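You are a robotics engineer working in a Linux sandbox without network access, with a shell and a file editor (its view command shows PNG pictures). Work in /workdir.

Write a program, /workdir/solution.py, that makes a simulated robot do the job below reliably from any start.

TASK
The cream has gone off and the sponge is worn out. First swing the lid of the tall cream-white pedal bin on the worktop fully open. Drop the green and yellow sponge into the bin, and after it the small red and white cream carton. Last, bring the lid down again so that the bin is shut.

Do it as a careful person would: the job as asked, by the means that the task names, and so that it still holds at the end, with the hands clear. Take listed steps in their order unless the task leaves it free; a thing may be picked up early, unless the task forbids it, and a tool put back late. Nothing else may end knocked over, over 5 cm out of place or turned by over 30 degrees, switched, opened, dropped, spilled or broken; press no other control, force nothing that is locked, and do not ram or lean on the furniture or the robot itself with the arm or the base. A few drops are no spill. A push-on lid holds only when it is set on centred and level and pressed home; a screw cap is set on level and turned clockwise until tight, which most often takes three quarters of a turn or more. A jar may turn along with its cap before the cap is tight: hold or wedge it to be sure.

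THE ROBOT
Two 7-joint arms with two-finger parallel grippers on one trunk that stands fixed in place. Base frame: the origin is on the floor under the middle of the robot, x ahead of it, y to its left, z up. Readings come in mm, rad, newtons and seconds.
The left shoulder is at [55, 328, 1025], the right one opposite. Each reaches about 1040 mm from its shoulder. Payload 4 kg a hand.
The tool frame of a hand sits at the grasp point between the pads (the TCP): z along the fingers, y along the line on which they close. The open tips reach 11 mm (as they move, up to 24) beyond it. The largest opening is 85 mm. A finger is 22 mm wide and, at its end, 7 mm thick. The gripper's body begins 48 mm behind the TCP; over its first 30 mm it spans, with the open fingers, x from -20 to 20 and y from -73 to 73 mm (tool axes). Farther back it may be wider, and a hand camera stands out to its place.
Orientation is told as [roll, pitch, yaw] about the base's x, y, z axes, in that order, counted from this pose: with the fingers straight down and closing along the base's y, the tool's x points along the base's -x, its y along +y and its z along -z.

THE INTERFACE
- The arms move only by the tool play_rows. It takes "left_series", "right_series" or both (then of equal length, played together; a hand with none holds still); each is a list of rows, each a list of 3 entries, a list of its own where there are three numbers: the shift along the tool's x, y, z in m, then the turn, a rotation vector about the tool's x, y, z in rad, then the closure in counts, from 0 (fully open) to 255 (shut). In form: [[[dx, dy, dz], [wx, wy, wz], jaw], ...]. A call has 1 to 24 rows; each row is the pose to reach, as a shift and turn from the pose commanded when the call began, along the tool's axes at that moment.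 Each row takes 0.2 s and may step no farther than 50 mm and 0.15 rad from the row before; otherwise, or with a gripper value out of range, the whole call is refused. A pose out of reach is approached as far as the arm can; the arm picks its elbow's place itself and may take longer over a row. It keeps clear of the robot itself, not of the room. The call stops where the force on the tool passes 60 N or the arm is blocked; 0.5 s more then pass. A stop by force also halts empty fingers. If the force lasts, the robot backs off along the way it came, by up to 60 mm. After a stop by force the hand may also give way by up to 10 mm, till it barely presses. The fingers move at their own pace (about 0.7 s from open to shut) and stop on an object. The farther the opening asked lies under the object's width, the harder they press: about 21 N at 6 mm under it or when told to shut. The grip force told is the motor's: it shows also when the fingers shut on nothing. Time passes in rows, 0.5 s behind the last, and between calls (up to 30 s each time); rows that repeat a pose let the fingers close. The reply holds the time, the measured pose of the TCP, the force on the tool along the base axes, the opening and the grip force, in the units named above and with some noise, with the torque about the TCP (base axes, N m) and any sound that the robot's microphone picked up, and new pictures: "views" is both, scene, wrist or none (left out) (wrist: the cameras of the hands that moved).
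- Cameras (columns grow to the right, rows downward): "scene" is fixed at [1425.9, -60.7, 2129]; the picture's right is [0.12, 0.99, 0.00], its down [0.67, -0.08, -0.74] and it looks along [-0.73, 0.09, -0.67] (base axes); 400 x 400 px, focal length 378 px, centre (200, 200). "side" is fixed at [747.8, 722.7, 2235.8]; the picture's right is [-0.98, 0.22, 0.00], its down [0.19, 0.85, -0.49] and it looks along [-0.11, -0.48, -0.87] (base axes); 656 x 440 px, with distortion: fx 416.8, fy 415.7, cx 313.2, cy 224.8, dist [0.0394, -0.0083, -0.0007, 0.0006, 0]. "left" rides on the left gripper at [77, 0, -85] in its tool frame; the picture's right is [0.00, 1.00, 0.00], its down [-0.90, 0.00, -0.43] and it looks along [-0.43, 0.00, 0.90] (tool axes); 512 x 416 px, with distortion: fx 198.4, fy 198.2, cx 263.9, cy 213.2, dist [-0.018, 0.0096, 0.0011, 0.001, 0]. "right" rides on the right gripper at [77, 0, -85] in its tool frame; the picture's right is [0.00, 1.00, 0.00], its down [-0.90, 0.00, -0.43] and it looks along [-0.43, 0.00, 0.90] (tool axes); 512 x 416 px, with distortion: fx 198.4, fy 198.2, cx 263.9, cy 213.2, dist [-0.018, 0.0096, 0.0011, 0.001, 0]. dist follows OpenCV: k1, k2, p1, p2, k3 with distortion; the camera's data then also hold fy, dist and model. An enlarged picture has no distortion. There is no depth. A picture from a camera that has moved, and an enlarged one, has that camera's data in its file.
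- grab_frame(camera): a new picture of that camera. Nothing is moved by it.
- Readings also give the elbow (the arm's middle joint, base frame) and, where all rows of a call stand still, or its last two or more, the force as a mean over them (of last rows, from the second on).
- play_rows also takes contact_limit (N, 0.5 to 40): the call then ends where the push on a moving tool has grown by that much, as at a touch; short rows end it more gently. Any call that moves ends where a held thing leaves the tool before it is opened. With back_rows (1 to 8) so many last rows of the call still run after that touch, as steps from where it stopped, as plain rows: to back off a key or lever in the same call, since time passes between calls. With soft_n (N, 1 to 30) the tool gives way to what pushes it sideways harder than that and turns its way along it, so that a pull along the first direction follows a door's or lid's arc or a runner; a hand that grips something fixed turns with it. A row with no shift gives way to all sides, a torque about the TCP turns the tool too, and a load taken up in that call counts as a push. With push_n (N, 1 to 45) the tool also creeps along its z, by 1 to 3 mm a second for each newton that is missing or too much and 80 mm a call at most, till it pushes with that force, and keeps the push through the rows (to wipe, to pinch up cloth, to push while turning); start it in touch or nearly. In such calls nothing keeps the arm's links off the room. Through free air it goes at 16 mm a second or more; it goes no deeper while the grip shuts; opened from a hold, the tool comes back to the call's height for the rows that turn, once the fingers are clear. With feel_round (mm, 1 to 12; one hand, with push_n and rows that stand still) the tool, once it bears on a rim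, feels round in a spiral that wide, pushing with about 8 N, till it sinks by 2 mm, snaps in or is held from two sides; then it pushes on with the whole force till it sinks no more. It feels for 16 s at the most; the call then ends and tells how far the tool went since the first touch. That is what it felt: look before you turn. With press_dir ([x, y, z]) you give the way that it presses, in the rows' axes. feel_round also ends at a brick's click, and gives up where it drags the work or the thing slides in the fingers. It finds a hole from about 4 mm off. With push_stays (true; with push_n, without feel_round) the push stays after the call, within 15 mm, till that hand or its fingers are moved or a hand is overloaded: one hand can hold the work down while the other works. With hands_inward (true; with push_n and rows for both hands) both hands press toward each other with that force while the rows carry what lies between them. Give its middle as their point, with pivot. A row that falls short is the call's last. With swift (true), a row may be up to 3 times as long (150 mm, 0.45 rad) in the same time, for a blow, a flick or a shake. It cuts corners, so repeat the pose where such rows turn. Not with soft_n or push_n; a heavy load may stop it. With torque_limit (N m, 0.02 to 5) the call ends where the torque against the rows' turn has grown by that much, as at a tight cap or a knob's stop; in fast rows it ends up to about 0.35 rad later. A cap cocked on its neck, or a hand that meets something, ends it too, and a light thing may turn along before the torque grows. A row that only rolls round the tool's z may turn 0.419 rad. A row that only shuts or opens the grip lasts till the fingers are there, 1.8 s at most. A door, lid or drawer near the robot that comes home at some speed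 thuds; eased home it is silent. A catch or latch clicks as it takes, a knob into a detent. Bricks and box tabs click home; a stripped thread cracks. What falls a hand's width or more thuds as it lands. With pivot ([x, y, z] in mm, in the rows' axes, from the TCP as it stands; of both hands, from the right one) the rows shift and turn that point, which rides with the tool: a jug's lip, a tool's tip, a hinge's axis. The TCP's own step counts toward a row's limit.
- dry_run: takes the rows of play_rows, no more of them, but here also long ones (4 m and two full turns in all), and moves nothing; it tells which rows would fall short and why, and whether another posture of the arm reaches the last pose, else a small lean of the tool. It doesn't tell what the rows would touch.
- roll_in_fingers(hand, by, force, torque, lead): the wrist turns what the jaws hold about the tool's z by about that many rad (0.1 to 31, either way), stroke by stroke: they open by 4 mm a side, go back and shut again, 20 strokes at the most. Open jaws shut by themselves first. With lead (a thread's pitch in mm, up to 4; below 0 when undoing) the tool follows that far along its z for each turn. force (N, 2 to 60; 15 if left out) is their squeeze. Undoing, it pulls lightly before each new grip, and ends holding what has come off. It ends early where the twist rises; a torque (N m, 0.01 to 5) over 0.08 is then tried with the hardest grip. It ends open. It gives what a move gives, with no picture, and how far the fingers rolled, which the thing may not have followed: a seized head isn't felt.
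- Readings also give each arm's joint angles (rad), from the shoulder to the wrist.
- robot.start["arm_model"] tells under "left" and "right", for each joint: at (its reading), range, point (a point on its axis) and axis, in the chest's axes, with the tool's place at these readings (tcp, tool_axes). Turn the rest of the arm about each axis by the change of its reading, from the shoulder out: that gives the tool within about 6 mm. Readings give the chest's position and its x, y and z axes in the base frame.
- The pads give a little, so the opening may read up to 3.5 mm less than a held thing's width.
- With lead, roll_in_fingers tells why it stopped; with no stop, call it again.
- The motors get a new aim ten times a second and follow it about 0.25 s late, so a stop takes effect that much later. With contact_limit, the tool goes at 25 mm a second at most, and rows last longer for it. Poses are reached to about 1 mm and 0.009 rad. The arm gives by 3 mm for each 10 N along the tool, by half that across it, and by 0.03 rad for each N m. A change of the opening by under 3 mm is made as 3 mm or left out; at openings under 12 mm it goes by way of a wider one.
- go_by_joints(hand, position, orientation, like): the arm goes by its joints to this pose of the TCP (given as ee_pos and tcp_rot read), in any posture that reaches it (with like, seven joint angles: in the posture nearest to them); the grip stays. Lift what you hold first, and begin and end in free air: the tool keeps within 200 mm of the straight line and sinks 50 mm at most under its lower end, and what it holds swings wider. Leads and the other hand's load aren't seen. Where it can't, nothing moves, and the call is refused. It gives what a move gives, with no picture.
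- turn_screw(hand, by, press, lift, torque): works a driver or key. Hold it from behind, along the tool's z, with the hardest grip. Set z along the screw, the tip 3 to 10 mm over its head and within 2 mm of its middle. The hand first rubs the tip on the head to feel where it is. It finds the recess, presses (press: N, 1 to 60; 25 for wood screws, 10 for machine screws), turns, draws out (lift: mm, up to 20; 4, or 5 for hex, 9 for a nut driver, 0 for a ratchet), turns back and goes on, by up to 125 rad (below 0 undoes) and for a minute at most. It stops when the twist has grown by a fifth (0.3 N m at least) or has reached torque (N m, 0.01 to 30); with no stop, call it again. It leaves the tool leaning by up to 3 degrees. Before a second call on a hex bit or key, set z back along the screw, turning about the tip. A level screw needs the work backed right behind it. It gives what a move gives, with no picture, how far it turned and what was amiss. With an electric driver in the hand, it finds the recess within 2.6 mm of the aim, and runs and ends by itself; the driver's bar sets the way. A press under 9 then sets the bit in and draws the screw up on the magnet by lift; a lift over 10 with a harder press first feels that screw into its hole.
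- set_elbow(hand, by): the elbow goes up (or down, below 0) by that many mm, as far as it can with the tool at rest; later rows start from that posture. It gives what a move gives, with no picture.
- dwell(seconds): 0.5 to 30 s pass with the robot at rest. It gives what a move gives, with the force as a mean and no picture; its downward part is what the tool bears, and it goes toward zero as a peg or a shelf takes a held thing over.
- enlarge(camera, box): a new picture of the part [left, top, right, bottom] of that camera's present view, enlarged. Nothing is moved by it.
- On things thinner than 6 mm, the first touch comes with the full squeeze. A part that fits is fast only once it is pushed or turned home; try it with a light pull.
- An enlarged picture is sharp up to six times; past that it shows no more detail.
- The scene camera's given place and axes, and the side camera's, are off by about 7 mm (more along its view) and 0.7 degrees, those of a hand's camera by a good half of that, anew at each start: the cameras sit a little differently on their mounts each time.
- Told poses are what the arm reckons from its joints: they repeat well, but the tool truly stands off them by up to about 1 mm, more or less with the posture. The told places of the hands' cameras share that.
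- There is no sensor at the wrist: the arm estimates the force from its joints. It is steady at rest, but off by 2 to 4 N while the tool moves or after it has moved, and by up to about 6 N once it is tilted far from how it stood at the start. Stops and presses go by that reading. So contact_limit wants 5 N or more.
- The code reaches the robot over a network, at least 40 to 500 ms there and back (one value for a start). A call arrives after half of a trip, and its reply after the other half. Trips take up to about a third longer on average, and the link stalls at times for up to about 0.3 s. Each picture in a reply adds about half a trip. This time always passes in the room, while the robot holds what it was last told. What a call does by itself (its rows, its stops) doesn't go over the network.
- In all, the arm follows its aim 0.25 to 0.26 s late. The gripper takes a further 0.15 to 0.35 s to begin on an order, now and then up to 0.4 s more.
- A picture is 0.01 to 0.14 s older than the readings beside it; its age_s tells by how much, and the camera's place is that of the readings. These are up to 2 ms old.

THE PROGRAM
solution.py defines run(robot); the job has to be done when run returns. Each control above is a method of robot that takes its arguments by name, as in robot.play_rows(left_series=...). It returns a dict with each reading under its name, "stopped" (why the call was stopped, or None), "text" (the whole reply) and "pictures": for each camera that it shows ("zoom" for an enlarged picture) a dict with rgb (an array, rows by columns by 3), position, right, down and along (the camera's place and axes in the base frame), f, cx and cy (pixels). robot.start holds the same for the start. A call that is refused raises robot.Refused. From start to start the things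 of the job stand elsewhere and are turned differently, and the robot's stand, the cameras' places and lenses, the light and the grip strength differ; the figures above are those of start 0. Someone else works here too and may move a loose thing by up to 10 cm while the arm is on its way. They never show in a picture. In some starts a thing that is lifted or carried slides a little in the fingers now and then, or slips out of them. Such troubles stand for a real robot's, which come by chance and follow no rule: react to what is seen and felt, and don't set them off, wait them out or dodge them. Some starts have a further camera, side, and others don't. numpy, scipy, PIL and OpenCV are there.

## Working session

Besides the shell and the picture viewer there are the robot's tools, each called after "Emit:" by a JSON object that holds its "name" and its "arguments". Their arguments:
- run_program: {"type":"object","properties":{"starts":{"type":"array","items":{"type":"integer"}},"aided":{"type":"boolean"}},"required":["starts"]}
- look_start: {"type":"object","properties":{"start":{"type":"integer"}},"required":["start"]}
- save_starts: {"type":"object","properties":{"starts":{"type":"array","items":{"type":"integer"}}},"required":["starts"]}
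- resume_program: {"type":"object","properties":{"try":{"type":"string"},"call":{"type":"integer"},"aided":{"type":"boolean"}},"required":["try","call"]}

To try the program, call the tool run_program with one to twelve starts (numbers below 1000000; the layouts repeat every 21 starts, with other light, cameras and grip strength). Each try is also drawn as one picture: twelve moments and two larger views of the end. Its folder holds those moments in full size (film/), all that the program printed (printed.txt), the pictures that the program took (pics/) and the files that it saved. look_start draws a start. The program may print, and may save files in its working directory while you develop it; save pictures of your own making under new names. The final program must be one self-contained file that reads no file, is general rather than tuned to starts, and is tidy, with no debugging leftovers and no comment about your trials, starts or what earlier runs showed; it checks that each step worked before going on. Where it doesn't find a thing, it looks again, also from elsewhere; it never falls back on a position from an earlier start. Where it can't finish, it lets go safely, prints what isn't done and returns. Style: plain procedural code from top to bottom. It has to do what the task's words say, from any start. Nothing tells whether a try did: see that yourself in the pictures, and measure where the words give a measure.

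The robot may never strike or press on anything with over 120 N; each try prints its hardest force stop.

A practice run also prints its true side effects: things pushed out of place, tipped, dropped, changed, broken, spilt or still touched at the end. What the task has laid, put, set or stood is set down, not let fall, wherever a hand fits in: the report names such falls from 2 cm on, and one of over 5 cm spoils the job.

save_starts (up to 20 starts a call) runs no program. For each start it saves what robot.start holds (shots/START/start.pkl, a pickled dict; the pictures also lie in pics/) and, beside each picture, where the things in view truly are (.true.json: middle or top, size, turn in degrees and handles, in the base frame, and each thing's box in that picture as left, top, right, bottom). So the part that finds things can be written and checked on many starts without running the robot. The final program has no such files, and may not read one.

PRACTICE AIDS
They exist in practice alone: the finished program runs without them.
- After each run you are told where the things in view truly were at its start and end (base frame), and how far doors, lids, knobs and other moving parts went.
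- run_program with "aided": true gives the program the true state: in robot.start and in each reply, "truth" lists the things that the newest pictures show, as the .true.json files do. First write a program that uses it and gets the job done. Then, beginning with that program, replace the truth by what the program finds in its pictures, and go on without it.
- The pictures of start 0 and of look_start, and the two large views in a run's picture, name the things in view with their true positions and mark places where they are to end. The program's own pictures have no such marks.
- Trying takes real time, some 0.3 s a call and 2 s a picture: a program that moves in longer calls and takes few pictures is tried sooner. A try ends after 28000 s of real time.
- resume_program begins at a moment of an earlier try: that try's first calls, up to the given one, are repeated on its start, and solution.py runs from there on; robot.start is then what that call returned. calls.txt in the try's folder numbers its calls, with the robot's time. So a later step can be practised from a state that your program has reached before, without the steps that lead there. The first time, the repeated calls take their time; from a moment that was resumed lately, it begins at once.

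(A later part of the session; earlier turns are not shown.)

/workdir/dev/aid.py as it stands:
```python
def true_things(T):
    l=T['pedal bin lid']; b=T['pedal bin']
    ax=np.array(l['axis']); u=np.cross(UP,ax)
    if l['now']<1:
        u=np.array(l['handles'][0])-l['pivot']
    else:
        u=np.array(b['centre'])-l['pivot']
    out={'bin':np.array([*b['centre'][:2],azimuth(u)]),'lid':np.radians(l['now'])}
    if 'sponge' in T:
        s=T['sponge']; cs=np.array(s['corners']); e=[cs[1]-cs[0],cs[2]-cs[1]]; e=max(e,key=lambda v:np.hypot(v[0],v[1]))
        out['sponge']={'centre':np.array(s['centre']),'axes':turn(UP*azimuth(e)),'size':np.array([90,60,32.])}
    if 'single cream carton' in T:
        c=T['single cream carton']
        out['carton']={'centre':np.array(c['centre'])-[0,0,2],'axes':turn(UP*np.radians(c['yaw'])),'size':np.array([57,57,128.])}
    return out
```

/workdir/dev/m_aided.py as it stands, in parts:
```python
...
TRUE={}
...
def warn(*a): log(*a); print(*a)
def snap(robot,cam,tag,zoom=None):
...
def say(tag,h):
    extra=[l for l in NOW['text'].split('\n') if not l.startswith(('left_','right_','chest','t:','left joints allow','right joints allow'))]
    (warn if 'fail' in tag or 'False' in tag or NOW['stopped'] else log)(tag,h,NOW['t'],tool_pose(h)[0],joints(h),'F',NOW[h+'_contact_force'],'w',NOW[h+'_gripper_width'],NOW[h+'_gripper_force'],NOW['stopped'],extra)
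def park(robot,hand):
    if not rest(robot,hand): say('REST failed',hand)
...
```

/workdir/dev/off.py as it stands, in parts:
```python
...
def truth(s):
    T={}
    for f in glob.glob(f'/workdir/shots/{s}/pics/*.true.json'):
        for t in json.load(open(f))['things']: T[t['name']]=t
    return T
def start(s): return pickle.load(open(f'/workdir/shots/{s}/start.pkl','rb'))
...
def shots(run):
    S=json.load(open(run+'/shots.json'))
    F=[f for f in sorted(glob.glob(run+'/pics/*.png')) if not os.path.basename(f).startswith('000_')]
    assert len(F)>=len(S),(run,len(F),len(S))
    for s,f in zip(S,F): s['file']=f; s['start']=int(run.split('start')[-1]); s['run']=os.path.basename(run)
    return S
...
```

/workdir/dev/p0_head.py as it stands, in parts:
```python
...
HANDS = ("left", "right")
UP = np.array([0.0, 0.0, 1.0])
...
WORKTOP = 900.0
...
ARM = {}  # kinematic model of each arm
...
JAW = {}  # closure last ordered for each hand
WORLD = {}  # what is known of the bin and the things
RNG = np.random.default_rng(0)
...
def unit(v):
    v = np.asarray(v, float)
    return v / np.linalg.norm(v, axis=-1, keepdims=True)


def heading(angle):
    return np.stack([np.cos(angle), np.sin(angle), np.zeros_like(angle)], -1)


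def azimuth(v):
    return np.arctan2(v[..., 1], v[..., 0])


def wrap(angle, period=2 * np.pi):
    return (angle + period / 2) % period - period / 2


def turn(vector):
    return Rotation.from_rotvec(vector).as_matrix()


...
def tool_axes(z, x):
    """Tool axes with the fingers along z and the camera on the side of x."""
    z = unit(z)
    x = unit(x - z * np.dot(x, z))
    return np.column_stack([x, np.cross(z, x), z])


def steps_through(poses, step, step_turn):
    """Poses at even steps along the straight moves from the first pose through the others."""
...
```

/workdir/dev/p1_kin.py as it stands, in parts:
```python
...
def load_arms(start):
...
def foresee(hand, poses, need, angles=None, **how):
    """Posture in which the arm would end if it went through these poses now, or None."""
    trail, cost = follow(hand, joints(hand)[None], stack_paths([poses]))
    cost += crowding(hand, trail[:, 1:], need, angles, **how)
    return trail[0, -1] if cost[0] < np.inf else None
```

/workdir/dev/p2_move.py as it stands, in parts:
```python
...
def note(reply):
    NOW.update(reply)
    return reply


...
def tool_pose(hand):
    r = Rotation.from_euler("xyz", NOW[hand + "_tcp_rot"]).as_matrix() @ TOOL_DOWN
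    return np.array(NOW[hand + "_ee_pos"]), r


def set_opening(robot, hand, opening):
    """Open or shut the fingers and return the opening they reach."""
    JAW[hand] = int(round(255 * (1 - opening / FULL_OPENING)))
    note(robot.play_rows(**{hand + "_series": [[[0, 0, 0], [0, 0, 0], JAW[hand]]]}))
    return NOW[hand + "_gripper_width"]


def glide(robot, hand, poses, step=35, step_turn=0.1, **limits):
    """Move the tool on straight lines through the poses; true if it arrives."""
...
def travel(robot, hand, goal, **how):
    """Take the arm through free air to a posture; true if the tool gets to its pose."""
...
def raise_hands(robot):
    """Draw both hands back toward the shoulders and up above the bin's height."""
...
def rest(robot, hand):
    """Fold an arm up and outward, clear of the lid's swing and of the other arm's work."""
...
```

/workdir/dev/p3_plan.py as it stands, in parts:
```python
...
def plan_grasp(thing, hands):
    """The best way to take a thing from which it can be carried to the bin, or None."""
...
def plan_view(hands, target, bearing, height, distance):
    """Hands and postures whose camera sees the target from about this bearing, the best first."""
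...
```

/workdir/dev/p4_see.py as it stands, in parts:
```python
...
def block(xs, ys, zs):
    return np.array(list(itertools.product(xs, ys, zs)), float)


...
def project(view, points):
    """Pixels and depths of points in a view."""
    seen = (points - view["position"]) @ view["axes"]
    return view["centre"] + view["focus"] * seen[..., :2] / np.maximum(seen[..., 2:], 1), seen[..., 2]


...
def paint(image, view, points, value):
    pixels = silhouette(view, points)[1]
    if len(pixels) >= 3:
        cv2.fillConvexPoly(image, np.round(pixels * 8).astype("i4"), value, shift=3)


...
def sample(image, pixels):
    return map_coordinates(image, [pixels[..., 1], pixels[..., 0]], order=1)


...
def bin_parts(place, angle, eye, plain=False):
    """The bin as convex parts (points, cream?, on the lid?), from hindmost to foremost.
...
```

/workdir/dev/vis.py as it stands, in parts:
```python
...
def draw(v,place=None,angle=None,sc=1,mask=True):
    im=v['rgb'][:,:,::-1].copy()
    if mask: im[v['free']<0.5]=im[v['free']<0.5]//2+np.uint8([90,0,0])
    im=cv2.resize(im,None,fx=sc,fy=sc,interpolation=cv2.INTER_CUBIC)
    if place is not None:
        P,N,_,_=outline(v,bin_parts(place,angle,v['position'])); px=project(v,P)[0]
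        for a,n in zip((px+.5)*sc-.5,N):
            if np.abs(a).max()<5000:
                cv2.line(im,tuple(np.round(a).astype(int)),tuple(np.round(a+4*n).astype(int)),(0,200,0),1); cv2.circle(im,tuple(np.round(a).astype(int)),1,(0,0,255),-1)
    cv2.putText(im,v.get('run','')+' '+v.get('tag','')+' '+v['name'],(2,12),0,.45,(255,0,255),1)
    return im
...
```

View /tmp/m.png

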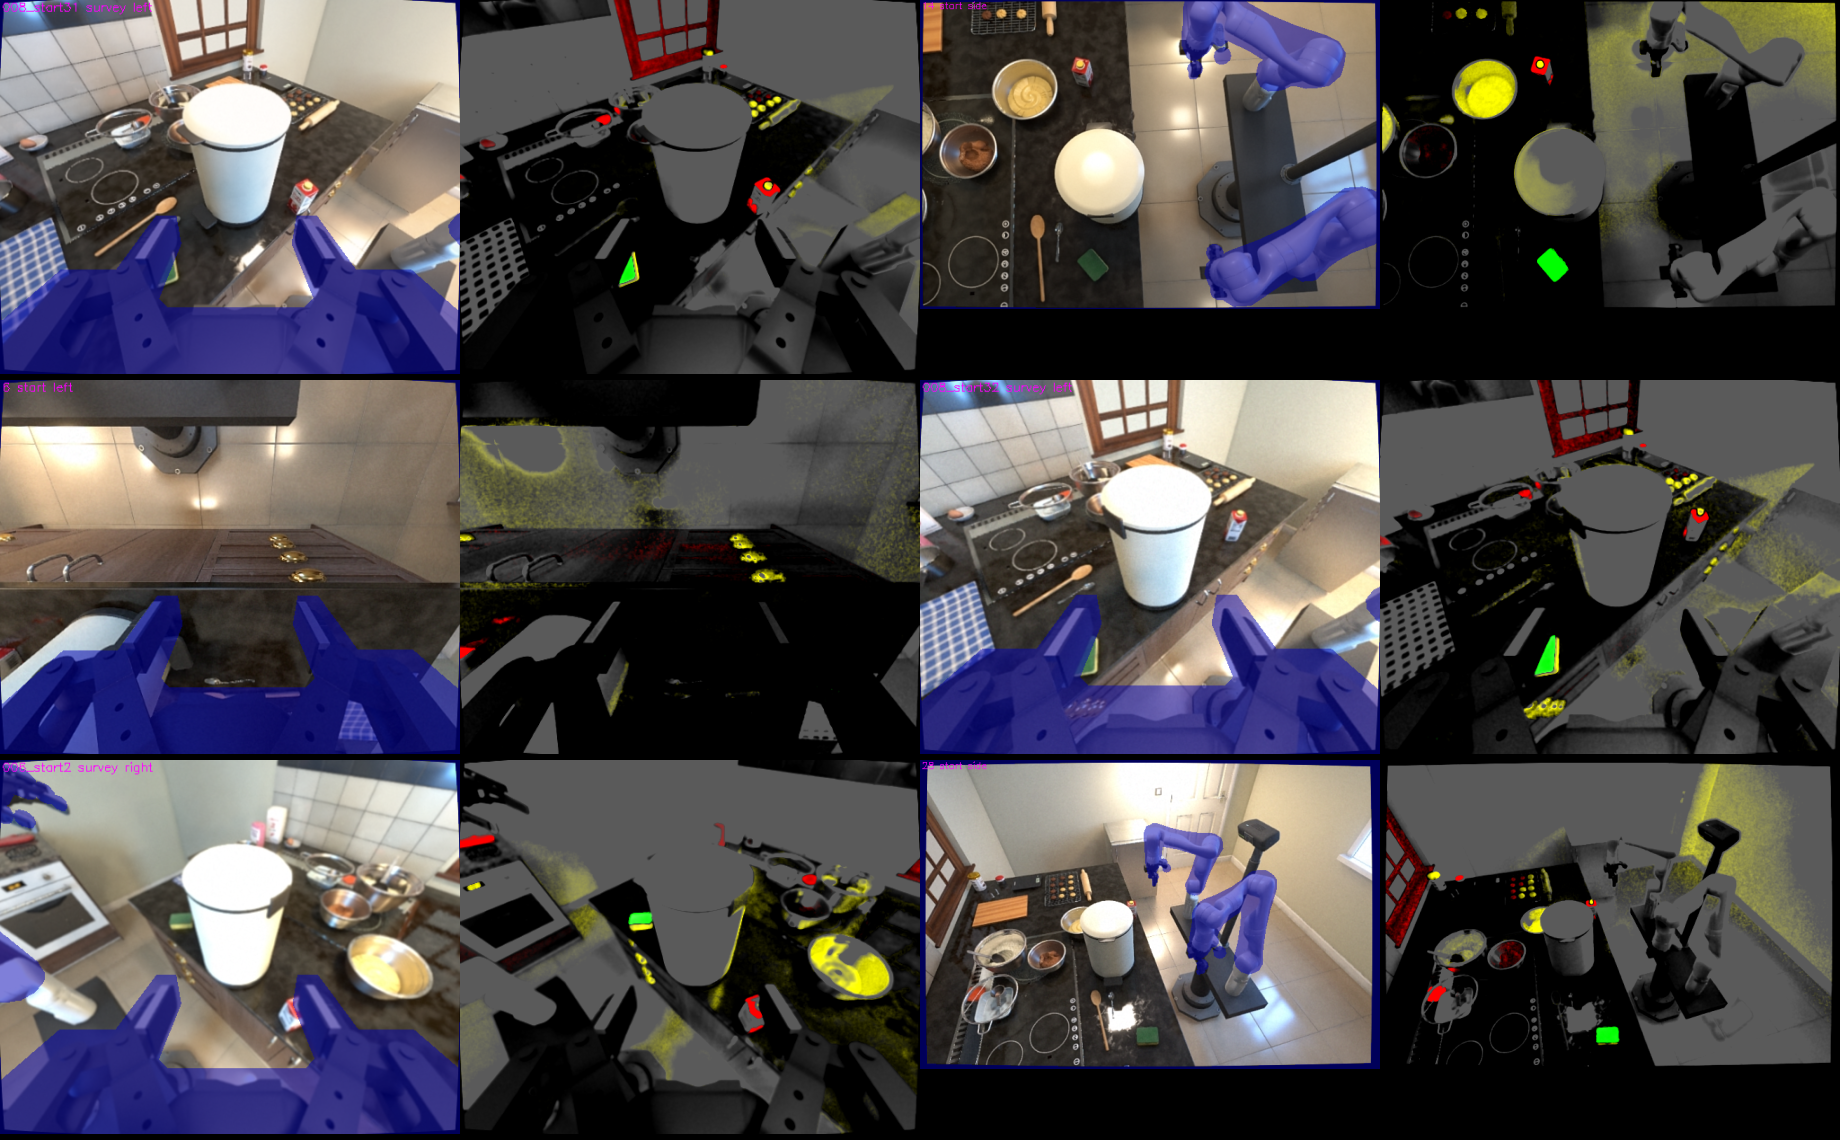

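```bash
cd /workdir/dev && export OMP_NUM_THREADS=1 OPENBLAS_NUM_THREADS=1 && python3 - <<'EOF'
import json,glob
S=json.load(open('/workdir/runs/008_start32/shots.json'))
for s in S:
    if s['tag'] in('raised','end') and s['cam']=='scene':
        print(s['tag'],{k:v for k,v in s['T'].items() if 'sponge' in k or 'carton' in k})
EOF
cat > p5_things.py <<'EOF'
# ---------------------------------------------------------------- finding the sponge and the carton

GREEN, YELLOW, RED, CAP, LABEL = range(5)


def ramp(value, low, high):
    return np.clip((value - low) / (high - low), 0, 1)


def colours(view):
    """For each of the five kinds of surface, how well each pixel fits it, from 0 to 1."""
    smooth = cv2.GaussianBlur(view["rgb"].astype("f4") / 255, (0, 0), 0.6)
    hue, rich, bright = cv2.split(cv2.cvtColor(smooth, cv2.COLOR_RGB2HSV))

    def near(middle, spread):
        return ramp(np.abs(wrap(hue - middle, 360)), spread + 5, spread - 5)

    green = near(128, 38) * ramp(rich, 0.13, 0.25) * ramp(bright, 0.06, 0.14)
    yellow = near(55, 20) * ramp(rich, 0.2, 0.36) * ramp(bright, 0.2, 0.35)
    red = near(0, 18) * ramp(rich, 0.28, 0.45) * ramp(bright, 0.18, 0.33)
    pale = ramp(rich, 0.45, 0.25) * ramp(bright, 0.3, 0.55)
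    return np.array([green, yellow, red, np.maximum(yellow, 0.7 * pale), np.maximum(red, pale)])


def box_skin(size):
    """Points spread over the faces of a box, and their normals scaled by the area they stand for."""
    counts = np.round(size / 8).astype(int)
    lines = [(np.arange(n) + 0.5 - n / 2) * length / n for n, length in zip(counts, size)]
    points, normals = [], []
    for k, sign in itertools.product(range(3), (1, -1)):
        face = block(*lines[:k], [sign * size[k] / 2], *lines[k + 1:])
        points.append(face)
        normals.append(np.tile(sign * np.eye(3)[k] * size.prod() / size[k] / len(face), (len(face), 1)))
    return np.vstack(points), np.vstack(normals)


def sponge_model():
    size = np.array([90.0, 60.0, 32.0])
    points, normals = box_skin(size)
    return {"size": size, "points": points, "normals": normals, "keys": [GREEN, YELLOW],
            "kinds": np.where(points[:, 2] > 8, GREEN, YELLOW),
            "rests": turn(np.pi / 2 * np.array([[0, 0, 0], [2, 0, 0], [1, 0, 0], [0, 1, 0]]))}


def carton_model():
    size = np.array([57.0, 57.0, 124.0])
    points, normals = box_skin(size)
    top = normals[:, 2] > 0
    kinds = np.where(top, RED, LABEL)
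    cap = top & (np.hypot(points[:, 0], points[:, 1]) < 17)
    kinds[cap] = CAP
    points[cap] += 8 * UP
    return {"size": size, "points": points, "normals": normals, "keys": [RED], "kinds": kinds,
            "rests": turn(np.pi / 2 * np.array([[0, 0, 0], [1, 0, 0]]))}


MODELS = {"sponge": sponge_model(), "carton": carton_model()}
TRUST = np.array([1, 0.7, 1.5, 0.7, 0.3])  # in each kind of surface


def evidence(view):
    """What each pixel says for or against each kind of surface. The bin and arms may hide things."""
    says = TRUST[:, None, None] * (2 * colours(view) - 1) * view["free"]
    hidden = np.zeros(view["free"].shape, "u1")
    for points, _, _ in bin_parts(WORLD["bin"], WORLD["lid"], view["position"]):
        paint(hidden, view, points, 1)
    says[:, hidden > 0] = np.maximum(says[:, hidden > 0], 0) * np.array([1, 0, 1, 0, 0])[:, None]
    return np.pad(says, ((0, 0), (1, 1), (1, 1)))


def likeness(view, says, model, centres, axes):
    """How much speaks for a thing at each of many poses, and how much could at best."""
    def read(kinds, points):
        pixels, depth = project(view, points)
        column, row = np.clip(pixels + 1.5, 0, np.array(says.shape[:0:-1]) - 1).astype(int).transpose(2, 0, 1)
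        return says[kinds, row, column] * (depth > 30)

    points = centres[:, None] + model["points"] @ axes.swapaxes(1, 2)
    eye = ((view["position"] - centres)[:, None] @ axes) - model["points"]
    far = np.linalg.norm(eye, axis=-1)
    area = np.maximum((eye * model["normals"]).sum(-1), 0) / far ** 3
    sight = unit(centres.mean(0) - view["position"])
    around = heading(np.linspace(0, 2 * np.pi, 24, endpoint=False)) @ tool_axes(sight, np.array([1, 0.1, 0])).T
    reach = np.abs(around @ axes) @ model["size"] / 2 + 12
    halo = centres[:, None] + around * reach[..., None]
    spill = np.mean([np.maximum(read(key, halo), 0) for key in model["keys"]], axis=(0, 2))
    best = area @ TRUST[model["kinds"]]
    return (area * read(model["kinds"], points)).sum(1) - spill * best, best


def fit_thing(view, says, model, rest, seed):
    """The thing lying on one of its faces near a seed point, as it best explains a view."""
    height = WORKTOP + np.abs(rest[2]) @ model["size"] / 2
    guess = np.append(seed[:2], 0)
    for count, shift, spin in [(1500, 65, np.pi), (300, 20, 0.9)] + [(120, 9 * s, 0.3 * s) for s in (1, 0.6, 0.35, 0.2, 0.1)]:
        tries = np.vstack([guess, guess + RNG.uniform(-1, 1, (count, 3)) * [shift, shift, spin]])
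        centres = np.column_stack([tries[:, :2], np.full(len(tries), height)])
        axes = turn(tries[:, 2:] * UP) @ rest
        score, best = likeness(view, says, model, centres, axes)
        k = score.argmax()
        guess = tries[k]
    return {"centre": centres[k], "axes": axes[k], "size": model["size"], "score": score[k], "share": score[k] / best[k]}


def in_reach(point):
    return point[0] > 330 and np.hypot(point[0] - 55, abs(point[1]) - 328) < 900


def sightings(view, name):
    """What looks like the thing in a view, within reach on the worktop."""
    model, says = MODELS[name], evidence(view)
    found = []
    for key in model["keys"]:
        _, _, stats, middles = cv2.connectedComponentsWithStats((says[key, 1:-1, 1:-1] > 0.1).astype("u1"))
        for area, middle in zip(stats[1:, 4], middles[1:]):
            ray = view["axes"] @ np.append((middle - view["centre"]) / view["focus"], 1)
            depth = (WORKTOP + 0.7 * model["size"][2] - view["position"][2]) / min(ray[2], -1e-3)
            seed = view["position"] + depth * ray
            if in_reach(seed) and 350 < area * (depth / view["focus"][0]) ** 2 < 12000:
                fits = [fit_thing(view, says, model, rest, seed) for rest in model["rests"]]
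                found.append(max(fits, key=lambda fit: fit["score"]))
    return found
EOF
cat > w5.py <<'EOF'
exec(open('vis.py').read()); exec(open('p5_things.py').read())
V=pickle.load(open('/tmp/views.pkl','rb'))
k0,kn=map(int,sys.argv[1:3])
out=[]
for i,v in enumerate(V):
    if i%kn!=k0: continue
    WORLD.update(bin=v['W']['bin'],lid=v['W']['lid'])
    for name in MODELS:
        if name not in v['W']: continue
        th=v['W'][name]; t=time.time(); F=sightings(v,name); t=time.time()-t
        px,d=project(v,th['centre']+[0,0,th['size'][2]/2]); vis=float(sample(v['free'],px[None])[0])*(d>0)
        out.append(dict(i=i,name=name,tag=v['tag'],cam=v['name'],run=v['run'],vis=vis,t=t,F=[(f['share'],np.linalg.norm((f['centre']-th['centre'])[:2]),np.degrees(wrap(azimuth(f['axes'][:,0])-azimuth(th['axes'][:,0]),np.pi/(1+(name=='carton')))),f['axes'][2,2],f['centre']) for f in F]))
pickle.dump(out,open(f'/tmp/w5_{k0}.pkl','wb'))
EOF
cat > w6.py <<'EOF'
import pickle,numpy as np,collections
np.set_printoptions(precision=2,suppress=True,linewidth=200)
O=sum([pickle.load(open(f'/tmp/w5_{k}.pkl','rb')) for k in (0,1)],[])
print('time',np.percentile([o['t'] for o in O],[50,90,100]))
G=collections.defaultdict(list); bad=[]
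for o in O:
    key=(o['name'],o['tag'] if o['cam'] in('left','right') else o['cam'])
    good=[f for f in o['F'] if f[1]<50]
    if good:
        f=max(good,key=lambda f:f[0]); G[key].append((f[0],f[1],abs(f[2]),f[3]>.9))
    elif o['vis']>.5: G[key].append((0,np.nan,np.nan,0))
    bad+=[(f[0],o['name'],o['i'],o['tag'],o['cam'],f[3].round(1),f[4].round()) for f in o['F'] if f[1]>=50]
for k in sorted(G):
    a=np.array(G[k]); ok=a[:,0]>.3
    print(k,len(a),'ok',ok.sum(),'upright',int(a[ok,3].sum()),'share',np.percentile(a[:,0],[0,10,50,90]),'err',np.percentile(a[ok,1],[50,90,100]) if ok.any() else '','yaw',np.percentile(a[ok,2],[50,90,100]) if ok.any() else '')
for b in sorted(bad,key=lambda b:-b[0])[:25]: print('%.2f'%b[0],*b[1:])
EOF
time (python3 w5.py 0 2 & python3 w5.py 1 2; wait); python3 w6.py
```

```text
raised {'sponge': {'name': 'sponge', 'centre': [557.0, 394.0, 916.0], 'corners': [[611.0, 396.0, 917.0], [534.0, 443.0, 929.0], [503.0, 392.0, 917.0], [580.0, 345.0, 903.0]], 'top_z': 932.0}, 'single cream carton': {'name': 'single cream carton', 'centre': [593.0, -366.0, 966.0], 'size': [57.0, 57.0, 133.0], 'yaw': 132.0, 'tilt': 0, 'foot_top_z': [900.0, 1033.0]}}
end {'sponge': {'name': 'sponge', 'centre': [658.0, 79.0, 940.0], 'corners': [[712.0, 76.0, 927.0], [640.0, 130.0, 953.0], [604.0, 83.0, 953.0], [675.0, 28.0, 927.0]], 'top_z': 956.0}, 'single cream carton': {'name': 'single cream carton', 'centre': [621.0, -15.0, 994.0], 'size': [57.0, 57.0, 133.0], 'yaw': 149.0, 'tilt': 180, 'foot_top_z': [927.0, 1060.0]}}
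time [1.17 3.55 9.23]
('carton', 'carton_hover') 15 ok 14 upright 13 share [0.   0.48 0.75 0.8 ] err [ 3.98  7.87 33.86] yaw [ 1.42  3.72 22.92]
('carton', 'opened') 9 ok 7 upright 7 share [0.14 0.15 0.7  0.85] err [6.05 7.74 8.18] yaw [3.14 6.42 6.9 ]
('carton', 'raised') 10 ok 9 upright 9 share [0.09 0.29 0.72 0.8 ] err [ 5.87 10.14 18.24] yaw [ 3.75 11.7  20.45]
('carton', 'scene') 61 ok 37 upright 35 share [0.   0.   0.4  0.71] err [16.53 29.83 49.76] yaw [ 3.51  9.25 34.63]
('carton', 'side') 40 ok 35 upright 35 share [0.   0.25 0.67 0.82] err [ 8.08 14.6  20.32] yaw [ 3.71  8.01 14.3 ]
('carton', 'sponge_hover') 1 ok 0 upright 0 share [-0.03 -0.03 -0.03 -0.03] err  yaw 
('carton', 'start') 29 ok 22 upright 22 share [-0.04  0.03  0.68  0.77] err [ 5.14  9.09 12.68] yaw [3.2  6.12 7.48]
('carton', 'survey') 23 ok 18 upright 18 share [0.   0.03 0.39 0.67] err [ 5.28 16.54 22.8 ] yaw [ 4.73 10.71 15.75]
('sponge', 'carton_hover') 3 ok 0 upright 0 share [0. 0. 0. 0.] err  yaw 
('sponge', 'opened') 11 ok 9 upright 9 share [0.   0.13 0.86 0.93] err [ 8.43 16.07 25.16] yaw [0.97 2.01 2.86]
('sponge', 'raised') 9 ok 7 upright 7 share [0.14 0.18 0.84 0.93] err [ 8.07 10.15 11.11] yaw [1.18 4.76 9.27]
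('sponge', 'scene') 62 ok 55 upright 55 share [0.   0.06 0.89 0.95] err [13.54 25.72 42.88] yaw [1.09 4.04 6.78]
('sponge', 'side') 39 ok 36 upright 36 share [0.   0.76 0.94 0.97] err [ 7.51 14.4  28.5 ] yaw [ 1.29  5.48 11.05]
('sponge', 'sponge_hover') 15 ok 13 upright 13 share [0.   0.39 0.98 1.  ] err [ 3.77  9.1  10.95] yaw [0.55 3.67 7.06]
('sponge', 'start') 32 ok 29 upright 28 share [0.   0.31 0.81 0.95] err [ 5.17 13.05 21.75] yaw [ 0.79  2.95 39.16]
('sponge', 'survey') 24 ok 15 upright 15 share [0.   0.   0.45 0.9 ] err [ 6.9  15.78 32.28] yaw [ 1.77 13.69 76.7 ]
1.00 carton 54 opened scene 0.0 [ 478. -309.  928.]
1.00 carton 197 start scene 0.0 [ 340. -356.  928.]
1.00 carton 209 start scene 0.0 [ 413. -378.  928.]
1.00 carton 151 start left 0.0 [346.  82. 928.]
0.99 carton 54 opened scene 0.0 [ 415. -437.  928.]
0.99 carton 137 start scene 0.0 [ 451. -204.  928.]
0.98 carton 236 start side 0.0 [ 385. -109.  928.]
0.98 carton 2 opened scene 0.0 [ 768. -554.  928.]
0.98 carton 5 survey left 0.0 [ 328. -385.  928.]
0.97 carton 109 start scene 0.0 [ 766. -555.  928.]
0.95 carton 65 opened left 0.0 [421. -93. 928.]
0.95 carton 224 start side 0.0 [ 437. -295.  928.]
0.94 carton 235 start left 0.0 [340.  94. 928.]
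0.93 carton 197 start scene 0.0 [ 352. -473.  928.]
0.91 carton 52 survey left 0.0 [ 386. -261.  928.]
0.90 carton 62 survey left 0.0 [ 428. -199.  928.]
0.89 carton 201 start scene 0.0 [ 439. -298.  928.]
0.88 carton 197 start scene 0.0 [ 356. -494.  928.]
0.87 carton 5 survey left 0.0 [ 316. -456.  928.]
0.87 carton 104 opened scene 0.0 [ 456. -356.  928.]
0.85 carton 49 raised scene 0.0 [ 444. -403.  928.]
0.83 carton 12 opened scene 0.0 [ 667. -337.  928.]
0.83 carton 32 opened scene 0.0 [ 408. -380.  928.]
0.79 carton 30 survey left 0.0 [ 384. -291.  928.]
0.79 carton 99 raised scene 0.0 [ 447. -364.  928.]
real	7m27.990s
user	12m24.309s
sys	1m23.205s
```

```bash
cd /workdir/dev && cat > m_drop.py <<'EOF'
def run(robot):
    note(robot.start); load_arms(robot.start); JAW.update(left=0,right=0)
    for t in robot.start['truth']: TRUE[t['name']]=t
    WORLD.update(bin=None,lid=0.0)
    raise_hands(robot)
    snap(robot,'scene','raised')
    WORLD['bin']=true_things(TRUE)['bin']
    for h in HANDS: park(robot,h)
    rng=np.random.default_rng(int(WORLD['bin'][0]*7+WORLD['bin'][1]))
    for name in ('sponge','carton'):
        thing=true_things(TRUE)[name]
        g=plan_grasp(thing,HANDS); hand=g['hand']; p,r=g['p'],g['r']
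        travel(robot,hand,g['posture'])
        glide(robot,hand,[(p,r)])
        set_opening(robot,hand,38 if name=='sponge' else 45); say('grip',hand)
        glide(robot,hand,[(p+50*UP,r)],step=15); say('lift',hand)
        snap(robot,hand,name+'_held')
        up=p+UP*rng.uniform(110,260)+[15,0,0]
        for a in rng.permutation([1,-1]):
            rr=r@turn([0,a*(1.3 if name=='sponge' else 0.7),0])
            if foresee(hand,steps_through([tool_pose(hand),(up,r),(up,rr)],30,.1),5,low=True) is not None: break
        else: rr=r
        glide(robot,hand,[(up,r),(up,rr)]); say('tilted',hand)
        set_opening(robot,hand,85); say('drop',hand)
        park(robot,hand)
        for cam in robot.start['pictures']: snap(robot,cam,name+'_fallen')
        key='sponge' if name=='sponge' else 'single cream carton'
        warn(TRUE[key])
        c=np.array(TRUE[key]['centre'])
        for hgt,d in ((1.3,270),(1.0,330)):
            for h,q in plan_view([hand],c,azimuth(ARM[hand]['shoulder']-c)+rng.uniform(-.6,.6),hgt,d):
                if travel(robot,h,q): break
            snap(robot,hand,name+'_fallen_close',(c,110))
        park(robot,hand)
EOF
cp ../solution.py aided_solution.py; cat p0_head.py p1_kin.py p2_move.py p3_plan.py aid.py m_aided.py m_drop.py > ../solution.py
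```

```text
(no output)
```

Emit:
{"name": "run_program", "arguments": {"starts": [0,1,2,4,8,12], "aided": true}}

```text
start 0: the program crashed; ended at 26 s after 9 calls; force stops 0; side effects: none; picture: runs/009_start0/film.png
truly, at the start (base frame, mm): pedal bin lid middle [777.0, 37.0, 1263.0], turned to -0.0 degrees (shut 0.0, open 94.0); sponge middle [663.0, 557.0, 916.0]; pedal bin middle [777.0, 38.0, 1072.0], turned 6.0 degrees; single cream carton middle [682.0, -447.0, 966.0], turned 4.0 degrees; lid middle [682.0, -447.0, 1031.0], turned 4.0 degrees
truly, at the end (base frame, mm): pedal bin lid middle [777.0, 37.0, 1263.0], turned to -0.0 degrees (shut 0.0, open 94.0); sponge middle [663.0, 557.0, 916.0]; pedal bin middle [777.0, 38.0, 1072.0], turned 6.0 degrees; single cream carton middle [682.0, -447.0, 966.0], turned 4.0 degrees; lid middle [682.0, -447.0, 1031.0], turned 4.0 degrees
truly, parts that move: pedal bin lid turns from 0 (shut) to 94 (open) degrees: -0 at the start, -0 to -0 on the way, -0 at the end
Traceback (most recent call last):
  File "solution.py", line 845, in run
    g=plan_grasp(thing,HANDS); hand=g['hand']; p,r=g['p'],g['r']
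                                    ~^^^^^^^^
TypeError: 'NoneType' object is not subscriptable

start 1: the program crashed; ended at 23 s after 7 calls; force stops 0; side effects: none; picture: runs/009_start1/film.png
truly, at the start (base frame, mm): pedal bin lid middle [709.0, -145.0, 1263.0], turned to -0.0 degrees (shut 0.0, open 94.0); sponge middle [439.0, 258.0, 916.0]; pedal bin middle [710.0, -145.0, 1072.0], turned -94.0 degrees; single cream carton middle [414.0, -497.0, 966.0], turned -7.0 degrees; lid middle [414.0, -497.0, 1031.0], turned -7.0 degrees; pedal middle [560.0, -135.0, 939.0], turned to -0.0 degrees (shut 0.0, open 6.0); top left drawer unit drawer middle [627.0, 330.0, 779.0], slid to 0.0 (shut 0.0, open 475.0); teaspoon middle [675.0, 120.0, 907.0], turned -96.0 degrees; medium steel bowl middle [771.0, -432.0, 952.0], turned -90.0 degrees
truly, at the end (base frame, mm): pedal bin lid middle [709.0, -145.0, 1263.0], turned to -0.0 degrees (shut 0.0, open 94.0); sponge middle [439.0, 258.0, 916.0]; pedal bin middle [710.0, -145.0, 1072.0], turned -94.0 degrees; single cream carton middle [414.0, -497.0, 966.0], turned -7.0 degrees; lid middle [414.0, -497.0, 1031.0], turned -7.0 degrees
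truly, parts that move: pedal bin lid turns from 0 (shut) to 94 (open) degrees: -0 at the start, -0 to -0 on the way, -0 at the end; pedal turns from 0 (shut) to 6 (open) degrees: -0 at the start, -0 to -0 on the way, -0 at the end; top left drawer unit drawer slides from 0 (shut) to 475 (open) mm: 0 at the start, 0 to 0 on the way, 0 at the end
Traceback (most recent call last):
  File "solution.py", line 845, in run
    g=plan_grasp(thing,HANDS); hand=g['hand']; p,r=g['p'],g['r']
                                    ~^^^^^^^^
TypeError: 'NoneType' object is not subscriptable

start 2: the program crashed; ended at 21 s after 7 calls; force stops 0; side effects: none; picture: runs/009_start2/film.png
truly, at the start (base frame, mm): pedal bin lid middle [602.0, -27.0, 1263.0], turned to -0.0 degrees (shut 0.0, open 94.0); sponge middle [576.0, 290.0, 916.0]; pedal bin middle [602.0, -28.0, 1072.0], turned -179.0 degrees; single cream carton middle [547.0, -307.0, 966.0], turned 153.0 degrees; lid middle [547.0, -307.0, 1031.0], turned 153.0 degrees; pedal middle [600.0, 122.0, 939.0], turned to -0.0 degrees (shut 0.0, open 6.0)
truly, at the end (base frame, mm): pedal bin lid middle [602.0, -27.0, 1263.0], turned to -0.0 degrees (shut 0.0, open 94.0); sponge middle [576.0, 290.0, 916.0]; pedal bin middle [602.0, -28.0, 1072.0], turned -179.0 degrees; single cream carton middle [547.0, -307.0, 966.0], turned 153.0 degrees; lid middle [547.0, -307.0, 1031.0], turned 153.0 degrees
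truly, parts that move: pedal bin lid turns from 0 (shut) to 94 (open) degrees: -0 at the start, -0 to -0 on the way, -0 at the end; pedal turns from 0 (shut) to 6 (open) degrees: -0 at the start, -0 to -0 on the way, -0 at the end
Traceback (most recent call last):
  File "solution.py", line 845, in run
    g=plan_grasp(thing,HANDS); hand=g['hand']; p,r=g['p'],g['r']
                                    ~^^^^^^^^
TypeError: 'NoneType' object is not subscriptable

start 4: the program crashed; ended at 20 s after 7 calls; force stops 0; side effects: none; picture: runs/009_start4/film.png
truly, at the start (base frame, mm): pedal bin lid middle [688.0, 24.0, 1263.0], turned to -0.0 degrees (shut 0.0, open 94.0); sponge middle [593.0, 315.0, 916.0]; pedal bin middle [688.0, 25.0, 1072.0], turned -2.0 degrees; single cream carton middle [502.0, -435.0, 966.0], turned 22.0 degrees; lid middle [502.0, -435.0, 1031.0], turned 21.0 degrees; pedal middle [683.0, -125.0, 939.0], turned to -0.0 degrees (shut 0.0, open 6.0); teaspoon middle [725.0, 270.0, 907.0], turned -96.0 degrees
truly, at the end (base frame, mm): pedal bin lid middle [688.0, 24.0, 1263.0], turned to -0.0 degrees (shut 0.0, open 94.0); sponge middle [593.0, 315.0, 916.0]; pedal bin middle [688.0, 25.0, 1072.0], turned -2.0 degrees; single cream carton middle [502.0, -435.0, 966.0], turned 22.0 degrees; lid middle [502.0, -435.0, 1031.0], turned 21.0 degrees
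truly, parts that move: pedal bin lid turns from 0 (shut) to 94 (open) degrees: -0 at the start, -0 to -0 on the way, -0 at the end; pedal turns from 0 (shut) to 6 (open) degrees: -0 at the start, -0 to -0 on the way, -0 at the end
Traceback (most recent call last):
  File "solution.py", line 845, in run
    g=plan_grasp(thing,HANDS); hand=g['hand']; p,r=g['p'],g['r']
                                    ~^^^^^^^^
TypeError: 'NoneType' object is not subscriptable

start 8: the program crashed; ended at 23 s after 8 calls; force stops 0; side effects: none; picture: runs/009_start8/film.png
truly, at the start (base frame, mm): pedal bin lid middle [495.0, 561.0, 1263.0], turned to -0.0 degrees (shut 0.0, open 94.0); sponge middle [130.0, 554.0, 916.0]; pedal bin middle [496.0, 562.0, 1072.0], turned -43.0 degrees; single cream carton middle [704.0, 101.0, 966.0], turned 79.0 degrees; teaspoon middle [286.0, 739.0, 907.0], turned -51.0 degrees; wooden spoon middle [297.0, 820.0, 908.0], turned -41.0 degrees; pedal middle [393.0, 453.0, 939.0], turned to -0.0 degrees (shut 0.0, open 6.0); right ring key middle [402.0, 890.0, 903.0], slid to -0.0 (shut 0.0, open 2.0); middle ring key middle [374.0, 919.0, 903.0], slid to -0.0 (shut 0.0, open 2.0); hob minus key middle [445.0, 848.0, 903.0], slid to -0.0 (shut 0.0, open 2.0); front left ring key middle [346.0, 947.0, 903.0], slid to -0.0 (shut 0.0, open 2.0); hob plus key middle [473.0, 820.0, 903.0], slid to -0.0 (shut 0.0, open 2.0); back left ring key middle [317.0, 975.0, 903.0], slid to -0.0 (shut 0.0, open 2.0); hob power key middle [275.0, 1018.0, 903.0], slid to -0.0 (shut 0.0, open 2.0)
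truly, at the end (base frame, mm): pedal bin lid middle [495.0, 561.0, 1263.0], turned to -0.0 degrees (shut 0.0, open 94.0); sponge middle [130.0, 554.0, 916.0]; pedal bin middle [496.0, 562.0, 1072.0], turned -43.0 degrees; single cream carton middle [704.0, 101.0, 966.0], turned 79.0 degrees; pedal middle [393.0, 453.0, 939.0], turned to -0.0 degrees (shut 0.0, open 6.0)
truly, parts that move: pedal bin lid turns from 0 (shut) to 94 (open) degrees: -0 at the start, -0 to -0 on the way, -0 at the end; pedal turns from 0 (shut) to 6 (open) degrees: -0 at the start, -0 to -0 on the way, -0 at the end; right ring key slides from 0 (shut) to 2 (open) mm: -0 at the start, -0 to -0 on the way, -0 at the end; middle ring key slides from 0 (shut) to 2 (open) mm: -0 at the start, -0 to -0 on the way, -0 at the end; hob minus key slides from 0 (shut) to 2 (open) mm: -0 at the start, -0 to -0 on the way, -0 at the end; front left ring key slides from 0 (shut) to 2 (open) mm: -0 at the start, -0 to -0 on the way, -0 at the end; hob plus key slides from 0 (shut) to 2 (open) mm: -0 at the start, -0 to -0 on the way, -0 at the end; back left ring key slides from 0 (shut) to 2 (open) mm: -0 at the start, -0 to -0 on the way, -0 at the end
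Traceback (most recent call last):
  File "solution.py", line 845, in run
    g=plan_grasp(thing,HANDS); hand=g['hand']; p,r=g['p'],g['r']
                                    ~^^^^^^^^
TypeError: 'NoneType' object is not subscriptable

start 12: the program crashed; ended at 21 s after 7 calls; force stops 0; side effects: none; picture: runs/009_start12/film.png
truly, at the start (base frame, mm): pedal bin lid middle [666.0, 126.0, 1263.0], turned to -0.0 degrees (shut 0.0, open 94.0); sponge middle [647.0, 629.0, 916.0]; pedal bin middle [667.0, 126.0, 1072.0], turned -104.0 degrees; single cream carton middle [753.0, -395.0, 966.0], turned -174.0 degrees; pedal middle [522.0, 163.0, 939.0], turned to -0.0 degrees (shut 0.0, open 6.0); lid middle [753.0, -395.0, 1031.0], turned -174.0 degrees
truly, at the end (base frame, mm): pedal bin lid middle [666.0, 126.0, 1263.0], turned to -0.0 degrees (shut 0.0, open 94.0); sponge middle [647.0, 629.0, 916.0]; pedal bin middle [667.0, 126.0, 1072.0], turned -104.0 degrees; single cream carton middle [753.0, -395.0, 966.0], turned -174.0 degrees
truly, parts that move: pedal bin lid turns from 0 (shut) to 94 (open) degrees: -0 at the start, -0 to -0 on the way, -0 at the end; pedal turns from 0 (shut) to 6 (open) degrees: -0 at the start, -0 to -0 on the way, -0 at the end
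Traceback (most recent call last):
  File "solution.py", line 845, in run
    g=plan_grasp(thing,HANDS); hand=g['hand']; p,r=g['p'],g['r']
                                    ~^^^^^^^^
TypeError: 'NoneType' object is not subscriptable
```

```bash
cd /workdir/dev && sed -i "s/    for h in HANDS: park(robot,h)/    for h in HANDS: park(robot,h)\n    WORLD['lid']=LID_OPEN/" m_drop.py && cat p0_head.py p1_kin.py p2_move.py p3_plan.py aid.py m_aided.py m_drop.py > ../solution.py && python3 - <<'EOF'
exec(open('vis.py').read())
for n in range(21):
    W=true_things(off.truth(n)); b=W['bin']
    print(n,b[:2].round(),'%4.0f'%np.degrees(b[2]),*[(k,W[k]['centre'][:2].round(),'bin %.0f org %.0f'%(np.linalg.norm(W[k]['centre'][:2]-b[:2]),np.linalg.norm(W[k]['centre'][:2]))) for k in ('sponge','carton') if k in W])
EOF
```

```text
0 [777.  38.]  -84 ('sponge', array([663., 557.]), 'bin 531 org 866') ('carton', array([ 682., -447.]), 'bin 494 org 815')
1 [ 710. -145.]  176 ('sponge', array([439., 258.]), 'bin 486 org 509') ('carton', array([ 414., -497.]), 'bin 460 org 647')
2 [602. -28.]   91 ('sponge', array([576., 290.]), 'bin 319 org 645') ('carton', array([ 547., -307.]), 'bin 284 org 627')
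3 [465. 516.]  -41 ('sponge', array([122., 757.]), 'bin 419 org 767') ('carton', array([750., 286.]), 'bin 366 org 803')
4 [688.  25.]  -92 ('sponge', array([593., 315.]), 'bin 305 org 671') ('carton', array([ 502., -435.]), 'bin 496 org 664')
5 [681.  24.]   91 ('sponge', array([646., 305.]), 'bin 283 org 714') ('carton', array([ 610., -329.]), 'bin 360 org 693')
6 [657.  59.]  101 ('sponge', array([700., 576.]), 'bin 519 org 907') ('carton', array([ 683., -244.]), 'bin 304 org 725')
7 [725.  62.]   81 ('sponge', array([648., 508.]), 'bin 453 org 823') ('carton', array([ 531., -271.]), 'bin 385 org 596')
8 [496. 562.] -133 ('sponge', array([130., 554.]), 'bin 366 org 569') ('carton', array([704., 101.]), 'bin 506 org 711')
9 [ 573. -472.]  140 ('sponge', array([ 768., -147.]), 'bin 379 org 782') ('carton', array([ 296., -536.]), 'bin 284 org 612')
10 [650.  40.]   90 ('sponge', array([603., 375.]), 'bin 338 org 710') ('carton', array([ 466., -102.]), 'bin 232 org 477')
11 [630.  61.]  -88 ('sponge', array([557., 394.]), 'bin 341 org 682') ('carton', array([ 593., -366.]), 'bin 429 org 697')
12 [667. 126.]  166 ('sponge', array([647., 629.]), 'bin 503 org 902') ('carton', array([ 753., -395.]), 'bin 528 org 850')
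13 [700.  40.]   90 ('sponge', array([657., 471.]), 'bin 433 org 808') ('carton', array([ 660., -288.]), 'bin 330 org 720')
14 [686.  46.]  -91 ('sponge', array([753., 306.]), 'bin 268 org 813') ('carton', array([ 763., -402.]), 'bin 455 org 862')
15 [ 655. -106.]   83 ('sponge', array([643., 388.]), 'bin 494 org 751') ('carton', array([ 739., -487.]), 'bin 390 org 885')
16 [712.  50.]   94 ('sponge', array([647., 373.]), 'bin 329 org 747') ('carton', array([ 612., -252.]), 'bin 318 org 662')
17 [627.  75.] -108 ('sponge', array([629., 473.]), 'bin 398 org 787') ('carton', array([ 550., -419.]), 'bin 500 org 691')
18 [750.  40.]   90 ('sponge', array([641., 265.]), 'bin 250 org 694') ('carton', array([ 598., -285.]), 'bin 359 org 662')
19 [664.  12.]  -93 ('sponge', array([604., 335.]), 'bin 329 org 691') ('carton', array([ 622., -236.]), 'bin 252 org 665')
20 [654. 113.]   95 ('sponge', array([734., 416.]), 'bin 313 org 844') ('carton', array([ 823., -251.]), 'bin 401 org 860')
```

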